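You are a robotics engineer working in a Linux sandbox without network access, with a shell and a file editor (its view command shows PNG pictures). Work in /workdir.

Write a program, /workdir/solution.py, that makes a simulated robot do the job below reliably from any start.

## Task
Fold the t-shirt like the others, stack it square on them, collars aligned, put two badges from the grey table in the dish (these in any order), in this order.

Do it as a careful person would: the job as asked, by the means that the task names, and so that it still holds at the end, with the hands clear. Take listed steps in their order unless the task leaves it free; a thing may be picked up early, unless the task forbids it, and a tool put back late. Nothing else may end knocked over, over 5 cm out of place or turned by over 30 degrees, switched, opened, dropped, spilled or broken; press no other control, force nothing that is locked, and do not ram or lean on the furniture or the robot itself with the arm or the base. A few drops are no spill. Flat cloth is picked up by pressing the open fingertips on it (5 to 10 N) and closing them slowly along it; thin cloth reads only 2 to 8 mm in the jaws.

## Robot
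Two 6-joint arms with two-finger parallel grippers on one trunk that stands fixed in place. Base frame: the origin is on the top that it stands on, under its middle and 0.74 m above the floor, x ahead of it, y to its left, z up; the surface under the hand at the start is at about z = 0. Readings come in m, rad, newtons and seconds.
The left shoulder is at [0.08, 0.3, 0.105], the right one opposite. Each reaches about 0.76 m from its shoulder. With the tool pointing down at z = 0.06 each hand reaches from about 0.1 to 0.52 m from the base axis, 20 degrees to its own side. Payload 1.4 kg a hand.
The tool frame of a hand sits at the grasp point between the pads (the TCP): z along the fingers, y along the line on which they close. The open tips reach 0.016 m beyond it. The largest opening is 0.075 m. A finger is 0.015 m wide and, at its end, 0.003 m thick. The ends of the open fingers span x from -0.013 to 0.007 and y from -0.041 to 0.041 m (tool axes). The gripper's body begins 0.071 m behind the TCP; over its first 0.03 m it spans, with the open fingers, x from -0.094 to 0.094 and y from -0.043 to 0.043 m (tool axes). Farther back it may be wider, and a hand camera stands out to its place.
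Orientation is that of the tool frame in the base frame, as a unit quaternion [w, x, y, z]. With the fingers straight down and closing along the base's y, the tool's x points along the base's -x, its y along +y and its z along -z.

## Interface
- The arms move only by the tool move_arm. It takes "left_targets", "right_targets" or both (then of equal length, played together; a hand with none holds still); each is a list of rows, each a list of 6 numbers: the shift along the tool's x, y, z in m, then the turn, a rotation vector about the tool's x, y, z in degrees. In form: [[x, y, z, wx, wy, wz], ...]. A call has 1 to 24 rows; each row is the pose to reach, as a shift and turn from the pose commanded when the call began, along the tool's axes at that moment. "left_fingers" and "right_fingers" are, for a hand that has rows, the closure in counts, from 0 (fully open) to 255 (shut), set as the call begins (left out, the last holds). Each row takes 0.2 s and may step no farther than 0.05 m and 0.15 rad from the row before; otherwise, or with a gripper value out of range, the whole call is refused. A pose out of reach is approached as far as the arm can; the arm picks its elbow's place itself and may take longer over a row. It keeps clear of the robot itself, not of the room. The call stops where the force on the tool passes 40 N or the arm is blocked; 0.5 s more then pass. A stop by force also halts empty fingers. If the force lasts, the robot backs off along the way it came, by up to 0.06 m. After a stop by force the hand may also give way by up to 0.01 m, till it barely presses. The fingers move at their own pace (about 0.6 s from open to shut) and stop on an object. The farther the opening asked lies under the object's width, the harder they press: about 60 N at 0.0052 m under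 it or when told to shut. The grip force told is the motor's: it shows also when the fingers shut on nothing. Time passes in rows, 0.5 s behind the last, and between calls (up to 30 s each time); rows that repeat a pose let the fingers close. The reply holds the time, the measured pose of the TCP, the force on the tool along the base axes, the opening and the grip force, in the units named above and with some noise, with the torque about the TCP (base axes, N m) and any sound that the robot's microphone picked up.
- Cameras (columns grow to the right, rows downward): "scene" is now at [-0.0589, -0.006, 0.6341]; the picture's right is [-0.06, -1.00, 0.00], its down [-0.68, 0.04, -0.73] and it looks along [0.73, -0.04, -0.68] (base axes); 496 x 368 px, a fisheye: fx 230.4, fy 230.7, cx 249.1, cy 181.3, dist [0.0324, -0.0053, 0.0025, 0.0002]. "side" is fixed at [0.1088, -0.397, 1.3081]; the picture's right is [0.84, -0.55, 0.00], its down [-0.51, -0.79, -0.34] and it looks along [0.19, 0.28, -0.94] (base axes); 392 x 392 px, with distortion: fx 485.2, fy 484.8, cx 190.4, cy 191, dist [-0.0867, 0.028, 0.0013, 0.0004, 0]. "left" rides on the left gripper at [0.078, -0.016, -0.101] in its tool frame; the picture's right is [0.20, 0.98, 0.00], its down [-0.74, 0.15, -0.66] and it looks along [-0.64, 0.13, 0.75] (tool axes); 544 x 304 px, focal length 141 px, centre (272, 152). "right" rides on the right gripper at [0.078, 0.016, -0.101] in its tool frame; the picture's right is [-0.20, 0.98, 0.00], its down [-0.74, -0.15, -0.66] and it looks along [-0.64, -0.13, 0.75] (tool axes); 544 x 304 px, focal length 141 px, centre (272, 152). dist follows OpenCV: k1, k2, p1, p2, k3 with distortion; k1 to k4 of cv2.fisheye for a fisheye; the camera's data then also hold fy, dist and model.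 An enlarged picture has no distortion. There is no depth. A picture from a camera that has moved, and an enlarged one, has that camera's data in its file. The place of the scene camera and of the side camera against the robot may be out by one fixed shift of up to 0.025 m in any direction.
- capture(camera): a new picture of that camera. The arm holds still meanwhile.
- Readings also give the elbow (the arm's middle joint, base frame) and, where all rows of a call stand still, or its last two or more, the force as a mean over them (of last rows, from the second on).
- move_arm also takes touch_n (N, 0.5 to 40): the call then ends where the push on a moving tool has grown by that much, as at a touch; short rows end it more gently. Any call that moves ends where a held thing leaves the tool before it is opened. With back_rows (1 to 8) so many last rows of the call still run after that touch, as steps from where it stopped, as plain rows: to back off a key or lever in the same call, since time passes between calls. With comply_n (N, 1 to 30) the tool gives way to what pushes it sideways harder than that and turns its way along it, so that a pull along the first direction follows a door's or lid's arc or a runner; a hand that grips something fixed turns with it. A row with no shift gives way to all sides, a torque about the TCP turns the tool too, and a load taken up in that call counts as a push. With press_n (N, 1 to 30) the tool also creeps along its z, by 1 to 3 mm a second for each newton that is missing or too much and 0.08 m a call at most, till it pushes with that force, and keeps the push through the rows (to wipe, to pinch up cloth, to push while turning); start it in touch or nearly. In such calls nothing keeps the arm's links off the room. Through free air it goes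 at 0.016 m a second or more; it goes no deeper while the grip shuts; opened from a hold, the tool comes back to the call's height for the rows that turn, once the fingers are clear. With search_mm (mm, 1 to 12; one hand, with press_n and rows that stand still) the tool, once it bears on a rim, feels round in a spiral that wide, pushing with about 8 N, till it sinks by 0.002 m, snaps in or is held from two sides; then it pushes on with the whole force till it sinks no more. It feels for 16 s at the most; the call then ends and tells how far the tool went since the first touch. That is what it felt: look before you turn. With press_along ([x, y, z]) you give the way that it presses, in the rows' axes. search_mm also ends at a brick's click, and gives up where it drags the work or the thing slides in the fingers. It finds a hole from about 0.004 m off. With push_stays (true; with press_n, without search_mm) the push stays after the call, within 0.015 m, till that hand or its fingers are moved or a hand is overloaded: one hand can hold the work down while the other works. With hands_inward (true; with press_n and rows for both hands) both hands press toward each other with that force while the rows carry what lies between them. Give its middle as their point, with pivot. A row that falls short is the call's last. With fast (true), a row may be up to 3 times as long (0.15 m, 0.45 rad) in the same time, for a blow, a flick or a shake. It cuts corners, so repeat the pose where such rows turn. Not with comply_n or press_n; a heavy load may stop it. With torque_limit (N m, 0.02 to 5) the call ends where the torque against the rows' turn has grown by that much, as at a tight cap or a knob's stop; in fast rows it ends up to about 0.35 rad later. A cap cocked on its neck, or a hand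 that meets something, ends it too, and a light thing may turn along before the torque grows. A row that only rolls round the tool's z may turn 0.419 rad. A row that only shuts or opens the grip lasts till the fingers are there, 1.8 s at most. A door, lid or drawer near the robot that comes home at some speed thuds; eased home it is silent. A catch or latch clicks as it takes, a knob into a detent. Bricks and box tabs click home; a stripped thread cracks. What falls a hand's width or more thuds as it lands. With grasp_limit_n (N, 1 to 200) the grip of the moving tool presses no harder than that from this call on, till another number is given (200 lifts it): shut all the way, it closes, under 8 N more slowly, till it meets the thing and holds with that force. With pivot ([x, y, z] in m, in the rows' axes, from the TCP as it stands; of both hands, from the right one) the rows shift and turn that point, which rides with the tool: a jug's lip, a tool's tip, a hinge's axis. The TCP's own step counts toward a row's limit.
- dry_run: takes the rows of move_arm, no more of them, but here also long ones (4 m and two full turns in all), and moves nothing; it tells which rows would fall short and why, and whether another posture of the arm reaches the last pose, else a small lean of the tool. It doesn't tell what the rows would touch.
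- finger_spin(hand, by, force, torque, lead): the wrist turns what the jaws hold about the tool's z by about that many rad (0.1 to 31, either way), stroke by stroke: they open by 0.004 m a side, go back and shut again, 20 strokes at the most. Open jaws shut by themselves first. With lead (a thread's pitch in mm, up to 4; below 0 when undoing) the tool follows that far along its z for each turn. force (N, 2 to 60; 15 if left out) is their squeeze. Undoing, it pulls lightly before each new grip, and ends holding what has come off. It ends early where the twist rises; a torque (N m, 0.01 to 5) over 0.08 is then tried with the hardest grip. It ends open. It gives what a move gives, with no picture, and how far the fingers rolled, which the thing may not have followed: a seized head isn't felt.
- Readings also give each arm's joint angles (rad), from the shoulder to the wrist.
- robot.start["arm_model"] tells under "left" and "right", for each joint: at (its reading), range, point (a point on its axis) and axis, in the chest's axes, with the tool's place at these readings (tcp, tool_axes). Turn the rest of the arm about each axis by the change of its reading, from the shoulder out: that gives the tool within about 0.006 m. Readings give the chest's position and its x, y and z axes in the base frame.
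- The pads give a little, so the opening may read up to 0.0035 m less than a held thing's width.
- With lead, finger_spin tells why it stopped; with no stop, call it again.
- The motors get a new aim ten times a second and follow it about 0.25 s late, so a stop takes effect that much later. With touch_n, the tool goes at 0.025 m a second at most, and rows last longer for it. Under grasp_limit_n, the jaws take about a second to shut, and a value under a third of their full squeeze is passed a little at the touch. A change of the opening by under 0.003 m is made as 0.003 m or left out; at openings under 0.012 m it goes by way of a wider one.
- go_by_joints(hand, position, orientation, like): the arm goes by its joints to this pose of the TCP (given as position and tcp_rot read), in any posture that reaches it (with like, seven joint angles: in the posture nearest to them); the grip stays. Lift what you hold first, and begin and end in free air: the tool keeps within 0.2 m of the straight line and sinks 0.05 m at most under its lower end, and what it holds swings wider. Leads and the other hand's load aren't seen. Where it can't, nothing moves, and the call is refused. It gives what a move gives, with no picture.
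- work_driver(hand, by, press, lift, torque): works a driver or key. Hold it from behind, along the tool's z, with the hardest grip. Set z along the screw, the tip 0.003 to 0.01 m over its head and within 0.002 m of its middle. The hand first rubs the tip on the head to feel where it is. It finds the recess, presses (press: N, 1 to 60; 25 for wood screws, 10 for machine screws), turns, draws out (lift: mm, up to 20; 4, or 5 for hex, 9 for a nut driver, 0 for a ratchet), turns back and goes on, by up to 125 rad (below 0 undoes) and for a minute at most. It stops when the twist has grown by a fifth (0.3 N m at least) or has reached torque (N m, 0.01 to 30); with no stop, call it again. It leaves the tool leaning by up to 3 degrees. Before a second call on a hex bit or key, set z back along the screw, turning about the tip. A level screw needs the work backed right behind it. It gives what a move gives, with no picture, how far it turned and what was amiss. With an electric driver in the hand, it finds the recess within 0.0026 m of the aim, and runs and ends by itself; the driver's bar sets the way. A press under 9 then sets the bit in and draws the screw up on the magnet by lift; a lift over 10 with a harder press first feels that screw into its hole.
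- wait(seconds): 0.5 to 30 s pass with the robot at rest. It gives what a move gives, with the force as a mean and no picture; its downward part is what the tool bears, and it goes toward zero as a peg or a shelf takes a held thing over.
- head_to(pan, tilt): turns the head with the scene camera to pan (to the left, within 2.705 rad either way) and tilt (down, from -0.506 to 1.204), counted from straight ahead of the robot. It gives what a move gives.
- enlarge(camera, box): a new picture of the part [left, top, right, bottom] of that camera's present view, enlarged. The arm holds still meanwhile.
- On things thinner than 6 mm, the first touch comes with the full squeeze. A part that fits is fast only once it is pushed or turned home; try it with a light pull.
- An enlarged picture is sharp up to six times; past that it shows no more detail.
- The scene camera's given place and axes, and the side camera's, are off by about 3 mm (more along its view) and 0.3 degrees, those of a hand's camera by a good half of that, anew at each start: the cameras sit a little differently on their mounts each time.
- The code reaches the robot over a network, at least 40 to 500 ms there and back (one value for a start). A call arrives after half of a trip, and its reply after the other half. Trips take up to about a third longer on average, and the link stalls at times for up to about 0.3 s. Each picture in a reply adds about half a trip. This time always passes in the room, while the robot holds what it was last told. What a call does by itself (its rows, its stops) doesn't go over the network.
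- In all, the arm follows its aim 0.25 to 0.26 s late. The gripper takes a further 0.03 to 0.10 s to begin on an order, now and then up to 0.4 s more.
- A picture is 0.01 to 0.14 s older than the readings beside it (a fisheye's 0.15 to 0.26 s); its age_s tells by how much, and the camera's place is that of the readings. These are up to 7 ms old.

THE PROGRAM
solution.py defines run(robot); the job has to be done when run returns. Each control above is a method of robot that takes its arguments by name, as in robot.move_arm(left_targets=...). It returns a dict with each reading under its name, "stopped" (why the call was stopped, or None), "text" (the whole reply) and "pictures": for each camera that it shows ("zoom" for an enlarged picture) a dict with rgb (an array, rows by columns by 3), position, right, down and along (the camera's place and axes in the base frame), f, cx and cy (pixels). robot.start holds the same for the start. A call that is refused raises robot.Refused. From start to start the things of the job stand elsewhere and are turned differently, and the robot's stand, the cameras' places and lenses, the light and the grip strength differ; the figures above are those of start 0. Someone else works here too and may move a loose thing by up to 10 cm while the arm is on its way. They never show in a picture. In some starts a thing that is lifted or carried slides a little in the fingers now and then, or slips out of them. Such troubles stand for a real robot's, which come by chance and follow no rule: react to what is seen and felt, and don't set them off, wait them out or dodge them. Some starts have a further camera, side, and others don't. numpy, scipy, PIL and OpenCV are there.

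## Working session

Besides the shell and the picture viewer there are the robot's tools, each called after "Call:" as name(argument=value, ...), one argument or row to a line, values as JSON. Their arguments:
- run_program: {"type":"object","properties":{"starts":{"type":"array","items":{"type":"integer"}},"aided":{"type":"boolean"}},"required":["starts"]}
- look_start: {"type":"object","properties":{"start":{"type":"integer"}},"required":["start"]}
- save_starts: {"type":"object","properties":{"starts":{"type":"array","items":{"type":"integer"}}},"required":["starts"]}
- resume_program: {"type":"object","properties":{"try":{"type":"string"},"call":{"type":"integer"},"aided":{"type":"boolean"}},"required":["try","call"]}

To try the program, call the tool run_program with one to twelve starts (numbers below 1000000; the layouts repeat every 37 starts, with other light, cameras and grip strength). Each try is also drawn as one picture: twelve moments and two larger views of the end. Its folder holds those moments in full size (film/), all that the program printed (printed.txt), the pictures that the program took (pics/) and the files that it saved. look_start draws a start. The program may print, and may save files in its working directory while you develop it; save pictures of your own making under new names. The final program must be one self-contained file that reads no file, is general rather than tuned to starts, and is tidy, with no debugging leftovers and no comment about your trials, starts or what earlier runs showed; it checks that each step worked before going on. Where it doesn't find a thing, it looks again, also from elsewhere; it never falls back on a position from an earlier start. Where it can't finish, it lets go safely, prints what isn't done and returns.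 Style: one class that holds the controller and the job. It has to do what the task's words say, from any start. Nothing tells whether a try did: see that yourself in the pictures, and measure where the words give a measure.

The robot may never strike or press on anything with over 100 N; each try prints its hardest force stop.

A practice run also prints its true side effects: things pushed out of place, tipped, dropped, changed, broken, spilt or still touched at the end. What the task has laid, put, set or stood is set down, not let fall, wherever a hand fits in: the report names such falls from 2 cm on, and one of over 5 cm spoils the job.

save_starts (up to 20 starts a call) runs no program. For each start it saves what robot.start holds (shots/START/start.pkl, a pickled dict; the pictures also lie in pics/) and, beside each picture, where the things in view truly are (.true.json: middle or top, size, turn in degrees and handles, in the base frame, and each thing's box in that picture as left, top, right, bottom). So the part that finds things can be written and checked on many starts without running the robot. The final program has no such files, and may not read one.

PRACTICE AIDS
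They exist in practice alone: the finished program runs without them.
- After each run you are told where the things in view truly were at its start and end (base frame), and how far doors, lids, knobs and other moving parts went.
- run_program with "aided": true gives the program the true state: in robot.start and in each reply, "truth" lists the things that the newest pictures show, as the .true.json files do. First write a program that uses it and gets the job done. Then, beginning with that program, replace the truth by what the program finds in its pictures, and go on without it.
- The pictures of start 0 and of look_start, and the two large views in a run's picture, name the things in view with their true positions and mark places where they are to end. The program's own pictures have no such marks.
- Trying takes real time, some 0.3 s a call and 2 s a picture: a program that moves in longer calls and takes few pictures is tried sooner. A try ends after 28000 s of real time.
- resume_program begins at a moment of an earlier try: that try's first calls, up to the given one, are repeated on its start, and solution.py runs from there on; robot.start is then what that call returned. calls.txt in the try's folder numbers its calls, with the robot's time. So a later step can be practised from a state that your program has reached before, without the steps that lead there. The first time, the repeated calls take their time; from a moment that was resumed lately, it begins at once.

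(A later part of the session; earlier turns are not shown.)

```bash
cd /workdir/src; cat b_motion.py c_vision.py
```

```text
class ShirtJob:
    """Controller and job. A step that fails raises RuntimeError, and is then tried afresh."""

    def __init__(self, robot):
        self.robot = robot
        self.state = dict(robot.start)
        self.mirror = 1
        self.camera_shift = np.zeros(3)
        self.overview = None
        self.table_far = self.table_left = self.table_right = None
        self.middle = 0.0           # y of the line along which the shirt is laid out
        self.pile = None            # (x, y, yaw) of the pile as last seen
        self.pile_home = None       # where the pile lay before it was moved
        self.dish_home = None       # where the dish stood before it was moved
        self.dish_yaw = 0.0         # followed from look to look, as the dish's two ends are alike
        self.cloth_middle = None    # of the shirt as last seen
        self.stacked = False
        self.pile_by_print = None   # the pile's pose, told from the print of the shirt that was stacked on it

    # ---------------------------------------------------------------- readings and kinematics

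    def call(self, control, **arguments):
        try:
            reply = getattr(self.robot, control)(**arguments)
        except self.robot.Refused as refusal:
            raise RuntimeError(f"{control} was refused: {refusal}") from refusal
        self.state.update(reply)
        return reply

    def real(self, hand):
        return hand if self.mirror > 0 else OTHER[hand]

    def flip(self):
        return np.diag([1.0, self.mirror, 1.0])

    def position(self, hand):
        return self.flip() @ self.state[self.real(hand) + "_position"]

    def rotation(self, hand):
        w, x, y, z = self.state[self.real(hand) + "_tcp_rot"]
        return self.flip() @ Rotation.from_quat([x, y, z, w]).as_matrix() @ self.flip()

    def pose(self, hand):
        return self.position(hand), self.rotation(hand)

    def gap(self, hand):
        return self.state[self.real(hand) + "_finger_gap"]

    @staticmethod
    def base(hand):
        return np.array([0.06, 0.3 * SIDE[hand], 0.0])

    def azimuth(self, hand, point):
        return bearing(point - self.base(hand))

    def polar(self, hand, radius, azimuth, z):
        return self.base(hand) + radius * heading(azimuth) + z * Z

    def joints(self, hand, point, rotation):
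        """Joint angles for tool poses, and how far they stay from the arm's limits."""
        wrist = point - rotation @ [0.044, 0.0, 0.1665] - self.base(hand)
        radius = np.hypot(wrist[..., 0], wrist[..., 1])
        azimuth = np.arctan2(wrist[..., 1], wrist[..., 0])
        local = about(Z, -azimuth) @ rotation
        pitch = np.arctan2(local[..., 0, 2], -local[..., 2, 2])
        out = radius - 0.02 - 0.0738 * np.sin(pitch)
        up = wrist[..., 2] - 0.105 + 0.0738 * np.cos(pitch)
        upper, fore = 0.264, 0.2523
        cosine = (out ** 2 + up ** 2 - upper ** 2 - fore ** 2) / (2 * upper * fore)
        bend = np.arccos(np.clip(cosine, -1, 1))
        shoulder = np.arctan2(out, up) - np.arctan2(fore * np.sin(bend), upper + fore * np.cos(bend))
        elbow = bend + 0.2403
        axis = local[..., 0, :] * np.cos(pitch)[..., None] + local[..., 2, :] * np.sin(pitch)[..., None]
        angles = np.stack([azimuth, shoulder, elbow, np.pi - pitch - shoulder - elbow,
                           np.pi / 2 + np.arcsin(np.clip(local[..., 1, 2], -1, 1)),
                           np.arctan2(axis[..., 1], -axis[..., 0])], -1)
        margin = np.minimum(angles - JOINT_LOW, JOINT_HIGH - angles).min(-1)
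        least_bend = np.interp(point[..., 2], [0.2, 0.4], [0.3, 0.55])
        margin = np.minimum(margin, np.where(cosine < 1, bend - least_bend, -cosine))
        return angles, np.minimum(margin, 5 * (radius - 0.05))

    def off_base(self, hand, point, rotation):
        """Whether the wrist and the camera stay clear of the arm's own base."""
        camera, wrist = (distance(point + rotation @ HAND_BULK[part, :3], self.base(hand)) for part in (4, 6))
        return wrist > 0.162 and camera > 0.1

    def wall_gap(self, hand, point, rotation):
        """How far the hand, its camera and the elbow stay from a wall behind the table's left end."""
        if hand == "right" or self.table_left is None:
            return 1.0
        azimuth, shoulder = self.joints(hand, point, rotation)[0][:2]
        elbow = self.polar(hand, 0.02 + 0.264 * np.sin(shoulder), azimuth, 0)
        parts = (point + HAND_BULK[:, :3] @ rotation.T)[:, 1] + HAND_BULK[:, 3]
        return self.table_left + 0.008 - max(parts.max(), elbow[1] + 0.06)

    def touches_pile(self, point, rotation):
        balls = point + HAND_BULK[:, :3] @ rotation.T
        beside = np.maximum([box_distance(self.pile, PILE, balls) - PILE_MARGIN, balls[:, 2] - PILE[2]], 0)
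        return np.any(np.hypot(*beside) < HAND_BULK[:, 3])

    def reachable(self, hand, point, rotation):
        """The pose, rolled and then tilted in the arm's plane by as little as brings it within reach."""
        point = np.array(point, float)
        roll = self.joints(hand, point, rotation)[0][5]
        rotation = rotation @ about(Z, np.clip(roll, -1.97, 1.97) - roll)
        tilts = np.arange(-0.8, 2.0, 0.02)
        choices = about(heading(self.azimuth(hand, point) - np.pi / 2), tilts) @ rotation
        margin = self.joints(hand, point, choices)[1]
        return point, choices[np.argmin(np.where(margin > 0.06, np.abs(tilts), 10 - margin))]

    def aimed(self, hand, point, pitch=0.0, lean=0.0, roll=0.0):
        """A pose told by the tool's angles against the arm's plane."""
        point = np.array(point, float)
        wrist = Rotation.from_euler("YXZ", [-pitch, lean, roll]).as_matrix()
        return self.reachable(hand, point, about(Z, self.azimuth(hand, point)) @ wrist @ DOWN)

    def wrist_angles(self, hand, point, rotation):
        local = about(Z, -self.azimuth(hand, point)) @ rotation @ DOWN
        return Rotation.from_matrix(local).as_euler("YXZ") * [-1, 1, 1]

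    def gripping(self, hand, point, closing, along=-Z, camera=None):
        """A pose told by the fingers' direction and the line on which they close."""
        point, along = np.array(point, float), unit(along)
        closing = unit(closing - along * (closing @ along))
        choices = [np.c_[np.cross(way, along), way, along] for way in (closing, -closing)]
        if camera is None:
            camera = self.base(hand) - at_height(point, 0)
        return self.reachable(hand, point, max(choices, key=lambda rotation: rotation[:, 0] @ camera))

    # ---------------------------------------------------------------- motion

    def rows(self, paths, speed):
        """Paths of poses, one for each moving hand, cut into rows that are played together."""
        most_turn = 0.28 if speed > 0.24 else 0.135
        rows = {hand: [self.pose(hand)] for hand in paths}

        def turn(start, end):
            return Rotation.from_matrix(end[1] @ start[1].T).as_rotvec()

        def between(start, end, share):
            rotation = Rotation.from_rotvec(turn(start, end) * share).as_matrix() @ start[1]
            return start[0] + (end[0] - start[0]) * share, rotation

        def shares(starts, ends):
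            count = max(max(np.linalg.norm(ends[hand][0] - starts[hand][0]) / (speed * ROW_TIME),
                            np.linalg.norm(turn(starts[hand], ends[hand])) / most_turn) for hand in paths)
            count = max(1, int(np.ceil(count - 0.03)))
            return np.arange(1, count + 1) / count

        for goals in zip(*paths.values()):
            starts = {hand: rows[hand][-1] for hand in paths}
            goals = {hand: self.reachable(hand, *goal) for hand, goal in zip(paths, goals)}
            for share in shares(starts, goals):
                last = {hand: rows[hand][-1] for hand in paths}
                step = {hand: self.reachable(hand, *between(starts[hand], goals[hand], share)) for hand in paths}
                for part in shares(last, step):
                    for hand in paths:
                        rows[hand].append(between(last[hand], step[hand], part))
        return {hand: poses[1:] for hand, poses in rows.items()}

    def targets(self, start, poses):
        """Poses as the shifts and turns that the robot takes, counted from a starting pose."""
        origin, axes = start
        signs = np.array([1, self.mirror, 1, self.mirror, 1, self.mirror])
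        return [(signs * np.r_[axes.T @ (point - origin),
                               Rotation.from_matrix(axes.T @ rotation).as_rotvec(degrees=True)]).tolist()
                for point, rotation in poses]

    def fingers(self, hands, opening):
        if opening is None:
            return {}
        return {self.real(hand) + "_fingers": int(255 * (1 - opening / FULL_OPENING)) for hand in hands}

    def move(self, paths, speed=0.2, opening=None, **options):
        """Play the paths and check that the hands got there."""
        rows = self.rows(paths, speed)
        for hand in paths:
            if min(self.wall_gap(hand, *pose) for pose in rows[hand]) < min(self.wall_gap(hand, *self.pose(hand)), 0) - 0.005:
                raise RuntimeError("the arm would come too near the wall")
        starts = {hand: self.pose(hand) for hand in paths}
        options.update(self.fingers(paths, opening), fast=speed > 0.24)
        for first in range(0, len(rows[next(iter(paths))]), 24):
            for hand in paths:
                batch = rows[hand][first:first + 24]
                options[self.real(hand) + "_targets"] = self.targets(starts[hand], batch)
                starts[hand] = batch[-1]
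            stopped = self.call("move_arm", **options)["stopped"]
            if stopped:
                self.note('stop', *[self.info(hand) for hand in paths])
                raise RuntimeError(f"the arm stopped: {stopped}")
            if any(np.linalg.norm(self.position(hand) - starts[hand][0]) > 0.03 for hand in paths):
                self.note('short', *[self.info(hand) for hand in paths], [l for l in self.state['text'].split(chr(10)) if 'short' in l])
                raise RuntimeError("the arm fell short")

    def stay(self, hands, count, opening=None, **options):
        """Rows that stand still, for the fingers to move or the tool to press."""
        options.update({self.real(hand) + "_targets": [[0.0] * 6] * count for hand in hands})
        return self.call("move_arm", **options, **self.fingers(hands, opening))

    def feasible(self, paths):
        """Whether the arms can follow these paths within their limits, off the wall and well clear of each other."""
        inward = 0.006 * (len(paths) - 1) * Y
        return (all(self.joints(hand, *pose)[1] > 0.03 and self.wall_gap(hand, *pose) > 0
                    for hand in paths for pose in paths[hand])
                and self.clear({hand: [(point - SIDE[hand] * inward, rotation) for point, rotation in path]
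                                for hand, path in paths.items()}))

    def clear(self, paths):
        """Whether the arms can follow these paths without meeting the robot itself."""
        rows = {self.real(hand) + "_targets": self.targets(self.pose(hand), paths[hand]) for hand in paths}
        return "fall short" not in self.call("dry_run", **rows)["text"]

    def route(self, hand, goal, start=None, height=0.13):
        """A way to a pose: up to a safe height, round the arm's base, and down."""
        start = start or self.pose(hand)
        ends = [np.r_[distance(point, self.base(hand)), self.azimuth(hand, point), max(point[2], height),
                      self.wrist_angles(hand, point, rotation)] for point, rotation in (start, goal)]
        path = [self.reachable(hand, at_height(start[0], ends[0][2]), start[1])]
        for share in (0.25, 0.5, 0.75):
            radius, azimuth, z, *angles = ends[0] + (ends[1] - ends[0]) * share
            path.append(self.aimed(hand, self.polar(hand, max(radius, 0.24), azimuth, z), *angles))
        return path + [self.reachable(hand, at_height(goal[0], ends[1][2]), goal[1]), goal]

    def travel(self, goals, speed=0.4, opening=None, height=0.13):
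        """Take the hands to their goals: together, or one by one where they would meet."""
        paths = {hand: self.route(hand, goal, height=height) for hand, goal in goals.items()}
        if len(paths) == 1 or self.clear(paths):
            self.move(paths, speed, opening)
        else:
            for hand in sorted(paths, key=lambda hand: not self.clear({hand: paths[hand]})):
                self.move({hand: paths[hand]}, speed, opening)

    def shifted(self, hand, shift, pose=None):
        point, rotation = pose or self.pose(hand)
        return self.reachable(hand, point + shift, rotation)

    def waiting(self, hand, stance):
        radius, azimuth, z, pitch = stance
        return self.aimed(hand, self.polar(hand, radius, azimuth * SIDE[hand], z), pitch)

    def park(self, left=FRONT, right=ASIDE):
        """Both hands to their waiting places."""
        goals = {hand: self.waiting(hand, stance) for hand, stance in zip(HANDS, (left, right))}
        goals = {hand: goal for hand, goal in goals.items() if np.linalg.norm(self.position(hand) - goal[0]) > 0.03}
        if goals:
            self.travel(goals)

    def unlock(self, hand):
        """Bring an arm whose elbow has snapped through back to its usual posture."""
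        if self.state[self.real(hand) + "_joint angles"][3] < 0.35:
            point, rotation = self.waiting(hand, FRONT)
            x, y, z, w = Rotation.from_matrix(self.flip() @ rotation @ self.flip()).as_quat().tolist()
            self.call("go_by_joints", hand=self.real(hand), position=(self.flip() @ point).tolist(),
                      orientation=[w, x, y, z], like=[0.0, 0.0, 0.0, 1.57, 1.34, 1.57, 0.0])

    def placed(self, picture, shift):
        """The picture with its camera corrected and mirrored into the planning frame."""
        axes = {axis: self.flip() @ picture[axis] for axis in ("right", "down", "along")}
        return {**picture, **axes, "position": self.flip() @ (picture["position"] + shift)}

    def scene(self):
        """The head camera's whole view."""
        self.overview = self.call("capture", camera="scene")["pictures"]["scene"]
        return self.placed(self.overview, self.camera_shift)

    def close_up(self, points):
        """An enlarged picture of the part of the head camera's view that holds these points."""
        pixels = project(self.placed(self.overview, self.camera_shift), points)
        size = np.array(self.overview["rgb"].shape[1::-1])
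        box = np.r_[np.clip(pixels.min(0), 0, size - 8), np.clip(pixels.max(0), 8, size)]
        reply = self.call("enlarge", camera="scene", box=[int(edge) for edge in box])
        return self.placed(reply["pictures"]["zoom"], self.camera_shift)

    def hand_view(self, hand):
        name = self.real(hand)
        return self.placed(self.call("capture", camera=name)["pictures"][name], 0.0)

    def calibrate(self):
        """Find the head camera's shift from the bolt holes in the arms' foot plates."""
        pictures, pixels, places = [], [], []
        for side in (1, -1):
            place = np.array([PLATE_HOLES[0], side * PLATE_HOLES[1], 0.0])
            picture = self.close_up(rectangle(place, 0, 0.14, 0.14))
            grey = cv2.GaussianBlur(cv2.cvtColor(picture["rgb"], cv2.COLOR_RGB2GRAY), (0, 0), 1.5)
            bright = grey > np.mean(np.percentile(grey, [15, 60]))
            _, _, stats, centres = cv2.connectedComponentsWithStats(bright.astype(np.uint8))
            holes = [centre for (_, _, width, height, area), centre in zip(stats, centres)
                     if 40 < area < 500 and area > 0.6 * width * height and 0.6 < width / height < 1.6]
            if len(holes) == 4:
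                pictures.append(picture)
                pixels.append(np.mean(holes, axis=0) + 0.5)
                places.append(place)

        def misfit(shift):
            errors = [project(picture, place - shift) - pixel for picture, pixel, place in zip(pictures, pixels, places)]
            return np.concatenate([*errors, 100 * shift])

        self.camera_shift = self.camera_shift + optimize.least_squares(misfit, np.zeros(3)).x

    def find_table(self, pictures):
        """The table's far edge and its two ends, from pictures in which the arms hide different parts."""
        maps = [sample(picture, level(0)) for picture in pictures]
        masks = colours(pictures[0], level(0))
        ignored = morph(masks["cloth"] | masks["blue"], cv2.MORPH_DILATE, 0.02)
        rows, span = np.nonzero(MAP_X > 0.44)[0][::-1], np.abs(MAP_Y) < 0.35
        strength = edge_strength(maps[0][rows][:, span], ignored[rows][:, span])
        first = np.argmax(strength > min(0.07, 0.6 * strength.max()))
        self.table_far = MAP_X[rows[first + np.argmax(strength[first:first + 8])]]
        span = (MAP_X > -0.04) & (MAP_X < self.table_far)
        strength = np.mean([edge_strength(rgb[span].swapaxes(0, 1), ignored[span].T) for rgb in maps], axis=0)
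        strength = np.sqrt(strength * (np.abs(MAP_Y) > 0.32))
        apart = int(TABLE_LENGTH / CELL)
        near = ndimage.maximum_filter1d(strength, 15)
        left = np.argmax(near[:-apart] + near[apart:] + 0.3 * (strength[:-apart] + strength[apart:]))
        self.table_left, self.table_right = MAP_Y[left], MAP_Y[left + apart]

    def find_pile(self, masks, camera, near=None):
        """The pile's (x, y, yaw), with the yaw pointing from the collar to the fold."""
        cloth = solid(masks["cloth"], 0.004) & (GRID[..., 0] < self.table_far + 0.08)
        depth = cv2.distanceTransform(cloth.astype(np.uint8), cv2.DIST_L2, 5) * CELL
        if near is not None:
            depth[np.linalg.norm(GRID - near[:2], axis=-1) > 0.15] = 0
        seeds = []
        while depth.max() > 0.05 and len(seeds) < 16:
            peak = GRID[np.unravel_index(np.argmax(depth), depth.shape)]
            seeds += seeds_at(camera, peak, PILE)
            depth[np.linalg.norm(GRID - peak, axis=-1) < 0.1] = 0
        if not seeds:
            raise RuntimeError("the pile was not found")
        pose = fit_box(cloth, camera, PILE, seeds)[0]
        top = seen_on_table(camera, rectangle(pose, pose[2], 0.9 * PILE[0], 0.9 * PILE[1]) + PILE[2] * Z)
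        marks = masks["print"] & filled(top)
        towards_fold = GRID[marks].mean(0) - top.mean(0)[:2] if marks.any() else np.zeros(2)
        fits = [fit_box(cloth, camera, PILE, [pose + [0, 0, quarter * np.pi / 2]]) for quarter in range(4)]
        return max(fits, key=lambda fit: fit[1] + 10 * towards_fold @ heading(fit[0][2])[:2])

    def find_boxes(self, mask, camera, size):
        """Poses of the things of this size and colour on the table, the clearest first."""
        far, right, _ = seen_on_table(camera, np.array([self.table_far - 0.008, self.table_right + 0.008, size[2]]))
        within = (GRID[..., 0] < far) & (GRID[..., 1] < 0.25) & (GRID[..., 1] > right)
        found = []
        for blob in blobs(morph(mask & within, cv2.MORPH_CLOSE, 0.06 * size[0] + 0.002)):
            blob = filled(GRID[blob])
            if 0.5 < blob.sum() * CELL ** 2 / (size[0] * size[1]) < 3.5:
                found.append(fit_box(blob, camera, size, seeds_at(camera, GRID[blob].mean(0), size)))
        return [pose for pose, quality in sorted(found, key=lambda fit: -fit[1]) if quality > 0.6
                and pose[0] < self.table_far and pose[1] > self.table_right]

    def survey(self):
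        """Calibrate, find the table and the pile, and choose the planning frame."""
        self.call("head_to", pan=0.0, tilt=HEAD_TILT)
        self.mirror = 1
        self.park(FRONT, FRONT)
        self.scene()
        self.calibrate()
        pictures = [self.keep('survey', self.scene())]
        for stance in ((ACROSS, FRONT), (FRONT, ACROSS)):
            self.park(*stance)
            pictures.append(self.keep('survey', self.scene()))
        self.find_table(pictures)
        masks = united([colours(picture, level(0)) for picture in pictures])
        pile, quality = self.find_pile(masks, pictures[0]["position"])
        self.note('survey', self.camera_shift, self.table_far, self.table_left, self.table_right, pile, quality)
        if pile[1] < 0:
            self.mirror = -self.mirror
            self.table_left, self.table_right = -self.table_right, -self.table_left
        self.pile = pile * [1, self.mirror, self.mirror]
        self.middle = max(float(np.clip(self.pile[1] - 0.38, -0.05, -0.02)), self.table_right + 0.41)
        self.look_at_pile(anew=True)

    def look_at_pile(self, anew=False):
        """Measure the pile near where it is thought to be."""
        views = []
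        for left in [BEHIND if self.pile[1] > 0.38 else FRONT] + [ACROSS] * int(self.pile[1] > 0.33):
            self.park(left if left != BEHIND or self.table_left > 0.67 else FRONT)
            picture = self.keep('pile', self.close_up(rectangle(self.pile, 0, 0.42, 0.42) + 0.04 * Z))
            views.append(colours(picture, level(0 if self.pile_by_print is None else PILE[2] + PACKAGE_HEIGHT)))
        masks, camera = united(views), picture["position"]
        if anew:
            pose, quality = self.find_pile(masks, camera, self.pile)
        elif self.pile_by_print is not None:
            pose, quality = compose(print_pose(masks, filled(rectangle(self.pile, 0, 0.36, 0.36))), self.pile_by_print), 1.0
        else:
            size = (*PILE[:2], PILE[2] + PACKAGE_HEIGHT * self.stacked)
            shifts = [np.r_[reach * heading(angle)[:2], 0] for reach in (0.03, 0.08) for angle in np.arange(5) * 1.26]
            pose, quality = fit_box(solid(masks["cloth"], 0.004), camera, size, [self.pile + shift for shift in shifts])
        self.note('pile seen', pose, quality, self.slabs())
        if quality < 0.3:
            raise RuntimeError("the pile was not seen clearly")
        self.pile = np.array([*pose[:2], wrap(pose[2])])
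        return self.pile
```

```bash
cd /workdir/src; cat f_cloth.py g_unfold.py
```

```text
    # ---------------------------------------------------------------- handling cloth

    def look_at_shirt(self, z=0.004):
        self.park()
        return self.see_shirt(z)

    def see_shirt(self, z):
        """Map masks of the shirt and of its print at this height, and how strongly creases shade it."""
        picture = self.keep('shirt', self.close_up(rectangle([0.35, self.middle + 0.03], 0, 0.58, 0.76)))
        masks = colours(picture, level(z))
        camera = picture["position"] - z * Z
        cloth = masks["cloth"] & ~box_shadow(camera, self.pile, (*PILE[:2], PILE[2] - z), PILE_MARGIN)
        parts = blobs(solid(cloth & (GRID[..., 0] < self.table_far + 0.03), 0.004))
        if not parts or area(parts[0]) < 0.008:
            raise RuntimeError("the shirt was not found")
        shade = np.log(sample(picture, level(z))[..., :2].sum(-1) + 5)
        relief = cv2.GaussianBlur(shade, (0, 0), 2) - cv2.GaussianBlur(shade, (0, 0), 8)
        inner = signed_depth(parts[0])
        self.cloth_middle = GRID[parts[0]].mean(0)
        return {**{name: mask & parts[0] for name, mask in masks.items()}, "cloth": parts[0],
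                "creases": relief[inner > min(0.05, inner.max() / 2)].std()}

    def pinch(self, grips, opening=0.04):
        """Press the open fingertips on the cloth and close them; after a miss, harder and farther in."""
        self.travel({hand: self.shifted(hand, 0.05 * Z, pose) for hand, pose in grips.items()},
                    opening=opening, height=0.12)
        for push in 6, 10, 13:
            self.move({hand: [pose] for hand, pose in grips.items()}, speed=0.15)
            self.stay(grips, 5, press_n=push)
            self.stay(grips, 1, opening=0.0)
            self.note('pinch', *[self.info(hand) for hand in grips])
            grips = {hand: self.shifted(hand, 0.007 * unit(at_height(self.cloth_middle - pose[0][:2], 0)), pose)
                     for hand, pose in grips.items() if not 0.0012 < self.gap(hand) < 0.02}
            if not grips:
                return
            self.move({hand: [self.shifted(hand, 0.03 * Z, pose)] for hand, pose in grips.items()}, opening=opening)
        raise RuntimeError("the fingers caught no cloth")

    def holds(self, hand):
        return 0.0004 < self.gap(hand) < 0.02

    def check_hold(self, hands=HANDS):
        if not all(self.holds(hand) for hand in hands):
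            raise RuntimeError("the cloth slipped out of the fingers")

    def release(self, hands=HANDS, back=0.0):
        """Let go and draw the fingers out of the cloth: straight up, or apart where the arms would meet."""
        self.stay(hands, 1, opening=max(0.028, *map(self.gap, hands)))
        out = {hand: self.shifted(hand, -back * self.rotation(hand)[:, 2] + 0.005 * Z) for hand in hands}
        for aside in 0.0, 0.04:
            paths = {hand: [pose, self.shifted(hand, 0.07 * Z + SIDE[hand] * aside * Y, pose)] for hand, pose in out.items()}
            if self.clear(paths):
                break
        with contextlib.suppress(RuntimeError):
            self.move(paths, speed=0.24)

    def corner_grips(self, middle, yaw, width, leans, forward=0.0):
        """Poses of both hands astride the two ends of an edge that lies across the yaw.

        The hands lean in from the sides to keep clear of each other, and may be tipped forward.
        """
        along, across = heading(yaw), heading(yaw + np.pi / 2)
        tip = about(across, -forward)
        return {hand: self.gripping(hand, middle + SIDE[hand] * width / 2 * across, tip @ along,
                                    tip @ (-SIDE[hand] * np.sin(lean) * across - np.cos(lean) * Z),
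                                    SIDE[hand] * across - 0.3 * along) for hand, lean in zip(HANDS, leans)}

    def carry_cloth(self, poses, speed=0.15):
        """Move both hands through pairs of poses, and check that they still hold the cloth."""
        self.move({hand: [pair[hand] for pair in poses] for hand in HANDS}, speed)
        self.check_hold()

    @staticmethod
    def measure_folded(mask):
        """Middle, yaw, length and width of a folded shirt that lies roughly along x."""
        points = GRID[mask]
        best = None
        for yaw in np.arange(-0.4, 0.4, 0.01):
            axes = about(Z, yaw)[:2, :2]
            low, high = np.percentile(points @ axes, [1, 99], axis=0)
            if best is None or np.prod(high - low) < np.prod(best[2]):
                best = at_height(axes @ (low + high) / 2, 0), yaw, high - low
        return best[0], best[1], *(best[2] / 0.98)

    # ---------------------------------------------------------------- unfolding

    def table_grip(self, hand, hold, least_tilt=0.0, roll=0.0):
        """The pose that best pinches cloth at a hold (x, y, closing direction), with the fingertips level."""
        point = np.array([min(hold[0], self.table_far - 0.018), hold[1], TIPS])
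        rolls, tilts = np.reshape(np.meshgrid(np.arange(-1.9, 1.95, 0.1), np.arange(least_tilt, 0.75, 0.06)), (2, -1))
        yaws = self.azimuth(hand, point) + rolls
        rotations = about(Z, yaws) @ about(Y, -tilts) @ DOWN
        margins = np.minimum(*(self.joints(hand, point + lift * Z, rotations)[1] for lift in (0, 0.05)))
        costs = tilts ** 2 + 0.7 * np.cos(yaws - hold[2]) ** 2 + 0.15 * (rolls - roll) ** 2
        for rotation in rotations[margins > 0.07][np.argsort(costs[margins > 0.07])]:
            if (self.off_base(hand, point, rotation) and self.wall_gap(hand, point, rotation) > 0.005
                    and not self.touches_pile(point, rotation)):
                return point - at_height(0.008 * rotation[:, 2], 0), rotation
        raise RuntimeError("the cloth lies out of the hand's reach")

    def approach(self, grips):
        return {hand: self.route(hand, grip, height=0.12) for hand, grip in grips.items()}

    def hem_line(self):
        """How near the robot the hem is laid, for the collar to stay on the table."""
        return float(np.clip(self.table_far - 0.42, 0.115, 0.155))

    def lay_ends(self, width, final):
        """Where the hands end when they lay down cloth that they hold this far apart."""
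        edge = rectangle(self.pile, self.pile[2], *PILE[:2])[:, 1].min() - PILE_MARGIN
        left = self.middle + width / 2
        if not final:
            left = min(max(left, 0.09), edge - 0.04)
        nearest = self.hem_line()
        radius = nearest + 0.01 + 0.01 * (not final)
        ends = {}
        for hand, y in zip(HANDS, (left, left - width)):
            aside = min(abs(y - self.base(hand)[1]), radius)
            ends[hand] = np.array([max(0.06 + np.sqrt(radius ** 2 - aside ** 2), nearest), y, 0.0])
        if final:
            ends["left"][0] = ends["right"][0] = max(end[0] for end in ends.values())
        ends["right"] = ends["left"] + width * unit(ends["right"] - ends["left"])
        return ends

    def over_end(self, hand, end, z, yaws):
        """The pose at this height on the slope down which a hand lays cloth; with yaws, the hands keep these."""
        ahead = np.interp(z, [0.04, 0.05, 0.11, 0.38, 0.47], [0.0, 0.05, 0.145, 0.41, 0.43])
        point = np.array([min(end[0] + ahead, 0.6), end[1], z])
        low_pitch = np.interp(distance(point, self.base(hand)), [0.12, 0.2], [-0.1, 0.4])
        pitch = np.interp(z, [0.05, 0.11, 0.38], [low_pitch, 0.5, 0.9])
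        roll = (yaws[hand] - self.azimuth(hand, point) if yaws else
                SIDE[hand] * np.interp(z, [0.04, 0.05, 0.11, 0.38], [0.7, 0.5, 0.2, 0.0]))
        for twist in sorted(np.arange(-10, 11) * 0.1, key=abs):
            pose = self.aimed(hand, point, pitch, 0.0, roll + twist)
            if self.off_base(hand, *pose):
                break
        return pose

    def hanging(self, ends, yaws):
        """The poses in which the hands hold the cloth up before they lay it down."""
        points = {hand: end + [0.46 - (ends["left"][0] + ends["right"][0]) / 2, 0, 0.49] for hand, end in ends.items()}
        return {hand: self.aimed(hand, point, 0.9, 0.0, yaws[hand] - self.azimuth(hand, point) if yaws else 0.0)
                for hand, point in points.items()}

    def kept_yaws(self, grips):
        """The hands' yaws that leave the corners untwisted once the line between them lies across the table."""
        turn = wrap(np.pi / 2 - bearing(grips["left"][0] - grips["right"][0]))
        return {hand: SIDE[hand] * np.clip(SIDE[hand] * (self.azimuth(hand, point) + self.wrist_angles(hand, point, rotation)[2]
                                                         + turn), -1.7, -0.35) for hand, (point, rotation) in grips.items()}

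    def lift_paths(self, grips, ends, yaws):
        """From two grips on the table up to where the cloth hangs between the hands."""
        stations = []
        for poses in grips, self.hanging(ends, yaws):
            left, right = (poses[hand][0] for hand in HANDS)
            stations.append(np.r_[(left + right) / 2, wrap(bearing(left - right) - np.pi / 2), distance(left, right),
                                  np.ravel([self.wrist_angles(hand, *poses[hand]) for hand in HANDS])])
        paths = {hand: [self.shifted(hand, 0.07 * Z, grips[hand])] for hand in HANDS}
        for share, z in ((0.15, 0.2), (0.4, 0.33), (0.7, 0.43), (1.0, 0.49)):
            x, y, _, turn, width, *angles = stations[0] + (stations[1] - stations[0]) * share
            for hand, wrist in zip(HANDS, (angles[:3], angles[3:])):
                point = np.array([x, y, z]) + SIDE[hand] * width / 2 * heading(turn + np.pi / 2)
                paths[hand].append(self.aimed(hand, point, *wrist))
        return paths

    def plan_lay(self, left, right, final):
        """Grips by which the hands can take the cloth at these holds and lift it; None if they cannot."""
        turn = wrap(np.pi / 2 - bearing(left - right))
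        if abs(turn) > 2.0 or distance(left, right) < 0.15:
            return None
        ends = self.lay_ends(max(distance(left, right), HEM_SPAN * final), final)
        rolls = [np.clip(-SIDE[hand] * np.pi / 2 - turn - self.azimuth(hand, hold), -1.9, 1.9) if final else -0.6 * turn
                 for hand, hold in zip(HANDS, (left, right))]
        for tilts in (0.0, 0.0), (0.6, 0.0), (0.0, 0.6), (0.6, 0.6):
            try:
                grips = {hand: self.table_grip(hand, *choice) for hand, *choice in zip(HANDS, (left, right), tilts, rolls)}
            except RuntimeError:
                continue
            lifts = self.lift_paths(grips, ends, final and self.kept_yaws(grips))
            if self.feasible({hand: path + lifts[hand] for hand, path in self.approach(grips).items()}):
                return grips
            self.note('no', tilts, self.state['text'][-200:])
        return None

    def sag(self):
        """How far the upper edge of the cloth sags between the hands."""
        left, right = (point + 0.012 * rotation[:, 2] for point, rotation in map(self.pose, HANDS))
        drops = np.arange(-0.05, 0.3, 0.003)
        points = np.linspace(left, right, 100) - drops[:, None, None] * Z
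        picture = self.keep('hang', self.close_up(np.r_[points[0], points[-1] - 0.15 * Z]))
        parts = blobs(morph(colours(picture, points)["cloth"], cv2.MORPH_OPEN, 0.004))
        if not parts:
            raise RuntimeError("no cloth hangs between the hands")
        return max(float(np.percentile(drops[np.argmax(parts[0][:, 25:75], axis=0)], 90)), 0.0)

    def lay(self, grips, final):
        """Lift the cloth by two grips, draw it taut and lay it down toward the robot; where the hands end."""
        self.pinch(grips)
        width, yaws = max(distance(*map(self.position, HANDS)), HEM_SPAN * final), final and self.kept_yaws(grips)
        self.note('yaws', yaws, [self.wrist_angles(hand, *grips[hand]).round(2).tolist() for hand in HANDS])
        self.move(self.lift_paths({hand: self.pose(hand) for hand in HANDS}, self.lay_ends(width, final), yaws), speed=0.24)
        for _ in range(4):
            self.check_hold()
            sag = self.sag()
            taut = min(width + 0.65 * sag, 0.295 if final else 0.45)
            self.note('sag', width, sag, taut)
            if taut < width + 0.02 - 0.012 * final:
                break
            width = taut
            self.carry_cloth([self.hanging(self.lay_ends(width, final), yaws)])
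        ends = self.lay_ends(width, final)
        for _ in range(8):
            path = [{hand: self.over_end(hand, ends[hand], z, yaws) for hand in HANDS} for z in (0.47, 0.38, 0.11, 0.05, 0.032)]
            if self.feasible({hand: [pair[hand] for pair in path] for hand in HANDS}):
                break
            self.note('no end', self.state['text'][-200:])
            ends = {hand: end + 0.012 * X for hand, end in ends.items()}
        self.carry_cloth(path, speed=0.2)
        self.note('laid', self.info('left'), self.info('right'))
        self.release()
        return list(ends.values())

    def draw_out(self, points):
        """Lift the cloth by the corner that stands out most and lay it down as a rope; where that corner lies."""
        reach = np.linalg.norm(points - self.base("right")[:2], axis=1)
        room = box_distance(self.pile, PILE, points)
        scores = np.linalg.norm(points - points.mean(0), axis=1) - 0.6 * points[:, 1]
        scores -= (room < 0.06) | (points[:, 0] > self.table_far)
        hand = "right" if np.any(reach < 0.58) else "left"
        if hand == "right":
            scores -= (reach > 0.61) | (reach < 0.17)
        self.pinch({hand: self.table_grip(hand, hold_at(points, points[np.argmax(scores)]))})
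        if hand == "left":
            self.let_go()
            return []
        far = np.array([min(0.46, self.table_far - 0.03), self.middle + 0.17, 0.0])
        end = np.array([0.26, self.middle - 0.25, 0.0])
        self.move({hand: [self.shifted(hand, 0.15 * Z), self.aimed(hand, at_height((self.position(hand) + far) / 2, 0.42), 0.8),
                          self.aimed(hand, far + 0.48 * Z, 1.0), self.aimed(hand, far + 0.1 * (end - far) + 0.39 * Z, 0.9),
                          self.aimed(hand, far + 0.85 * (end - far) + 0.08 * Z, 0.4),
                          self.aimed(hand, end + 0.04 * Z, 0.3)]}, speed=0.24)
        self.check_hold([hand])
        self.release([hand])
        return [end]

    def let_go(self):
        """After a mishap: lower whatever cloth hangs from the hands to the table, open them and take them away."""
        hanging = [hand for hand in HANDS if self.holds(hand) and self.position(hand)[2] > 0.12]
        others = [hand for hand in HANDS if hand not in hanging]
        if others:
            with contextlib.suppress(RuntimeError):
                self.release(others)
                self.travel({hand: self.waiting(hand, FRONT) for hand in others})
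        if hanging:
            width = min(distance(*map(self.position, HANDS)), 0.3) if len(hanging) == 2 else 0.1
            with contextlib.suppress(RuntimeError):
                self.travel({hand: self.aimed(hand, [0.28, self.middle + SIDE[hand] * width / 2, 0.06], 0.6)
                             for hand in hanging}, speed=0.2, height=0.25)
            self.release(hanging)
        for hand in HANDS:
            with contextlib.suppress(RuntimeError):
                self.unlock(hand)

    @staticmethod
    def holds_by_hem(points, pose, length, face_up):
        """Choices of holds (left, right, kind) on a shirt whose hem lies at a pose, the best first.

        The hem is to end near with the print down. The next three choices leave it where the hands can then
        take it so; the last two turn a shirt that lies the wrong way.
        """
        local = in_frame(pose, points)
        rim = local[(local[:, 0] < 0.02) & (np.abs(local[:, 1]) < length / 2 + 0.02)]
        hem, corners, sleeves = [], [], []
        for side in (-1, 1) if face_up else (1, -1):
            across = side * (np.max(side * rim[:, 1], initial=length / 2 - 0.02) - 0.012)
            edge = np.min(local[np.abs(local[:, 1] - across) < 0.005, 0], initial=0.03)
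            hem.append(np.r_[on_table(pose, [edge + 0.009, across]), pose[2]])
            corners.append(hold_at(points, corner_near(points, hem[-1], hem[-1][:2] - points.mean(0))))
            sleeves.append(hold_at(points, points[np.argmax(local @ [0.5, side] - (local[:, 0] < 0.7 * local[:, 0].max()))]))
        return [(*hem, "hem"), (sleeves[0], corners[0], "side"), (corners[1], sleeves[1], "side"), (*sleeves, "sleeves"),
                (*sleeves[::-1], "sleeves"), (*hem[::-1], "hem")]

    @staticmethod
    def holds_by_tips(points, ends):
        """Choices of holds on cloth that was just laid down: the newer held corner and the tip farthest away."""
        middle = points.mean(0) if len(ends) == 1 else np.mean(ends, axis=0)[:2]
        choices = []
        for end in ends[::-1]:
            corner = corner_near(points, end, end[:2] - middle)
            if len(ends) == 1:
                tip = points[np.argmax(np.linalg.norm(points - corner, axis=1))]
            else:
                tip = points[np.argmax(np.abs((points - middle) @ heading(bearing(ends[0] - ends[1]) + np.pi / 2)[:2]))]
            old, new = hold_at(points, corner), hold_at(points, tip)
            choices += [(old, new, "new right"), (new, old, "new left")][::1 if corner[1] > tip[1] else -1]
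        return choices

    def flat_pose(self, shirt):
        """The pose of a shirt that lies spread with its collar far, and how much of its hem is turned back; or None."""
        pose = centre_line(shirt, self.table_far)
        along, across = np.moveaxis(in_frame(pose, GRID), -1, 0)
        middle = shirt & (np.abs(across) < 0.12)
        turned = np.percentile(along[middle], 0.5) if middle.any() else 1.0
        core = (along > turned + 0.025) & (along < 0.385) & (GRID[..., 0] < self.table_far - 0.01)
        core &= np.abs(across) < np.interp(along, [0.3, 0.385], [0.135, 0.08])
        spread = morph(shirt_shape(pose), cv2.MORPH_DILATE, 0.025)
        self.note('flat?', pose, turned, turned < 0.3 and shirt[core].mean(), area(shirt & ~spread))
        if turned < 0.07 and core.any() and shirt[core].mean() > 0.985 and area(shirt & ~spread) < 0.002:
            return pose, turned
        return None

    def next_holds(self, view, flat, ends, laid):
        """Choices of holds for the next lay, from what shows of the shirt and how it was laid last."""
        points, face_up = GRID[view["cloth"]], area(view["stripes"]) > 0.0005
        hem = find_hem(view["cloth"], ends)
        choices = []
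        if flat:
            choices = self.holds_by_hem(points, compose(flat[0], flat[1] * X), 2 * HALF_SHIRT[0, 1], face_up)[1:-1]
        elif laid[-1:] == ["hem"] and area(view["cloth"]) > 0.1 and not (hem and hem[0][0] < self.table_far - 0.02):
            choices = self.holds_by_hem(points, np.r_[np.mean(ends, axis=0)[:2], 0], HEM_SPAN, face_up)[1:-1]
        elif hem:
            covered = abs(wrap(hem[0][2] - np.pi)) < 0.8 and area(view["print"]) < 0.0005
            choices = self.holds_by_hem(points, *hem, face_up or covered)
        choices = [choice for choice in choices if laid[-3:] != 3 * [choice[2]]]
        if ends and not (len(laid) > 4 and all(kind.startswith("new") for kind in laid[-5:])):
            choices += self.holds_by_tips(points, ends)
        return choices

    def unfold(self):
        """Lay the shirt down by ever better corners, till it lies flat and face down with its hem near; its pose."""
        ends, laid = [], []
        for _ in range(self.rounds):
            view = self.look_at_shirt()
            flat, leeway = laid[-1:] == ["hem"] and self.flat_pose(view["cloth"]), max(laid.count("hem") - 2, 0)
            self.note('seen', area(view["cloth"]), area(view["print"]), area(view["stripes"]), view["creases"])
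            if flat and area(view["print"]) < 0.0008:
                pose, turned = flat
                placed = abs(pose[2]) < 0.2 and abs(pose[1] - self.middle) < 0.05 and pose[0] < min(0.21, self.table_far - 0.345)
                if placed and view["creases"] < 0.04 + 0.008 * leeway and turned < 0.035 + 0.01 * leeway:
                    return pose
            try:
                for left, right, kind in self.next_holds(view, flat, ends, laid):
                    grips = self.plan_lay(left, right, kind == "hem")
                    self.note('pair', left, right, kind, grips is not None, self.calls)
                    if grips:
                        ends = self.lay(grips, kind == "hem")[::-1 if kind == "new left" else 1]
                        break
                else:
                    ends, kind = self.draw_out(GRID[view["cloth"]]), "rope"
            except RuntimeError as error:
                self.note('trouble', error)
                self.let_go()
                ends, kind = [], "failed"
            laid.append(kind)
        raise RuntimeError("the shirt could not be laid flat")
```

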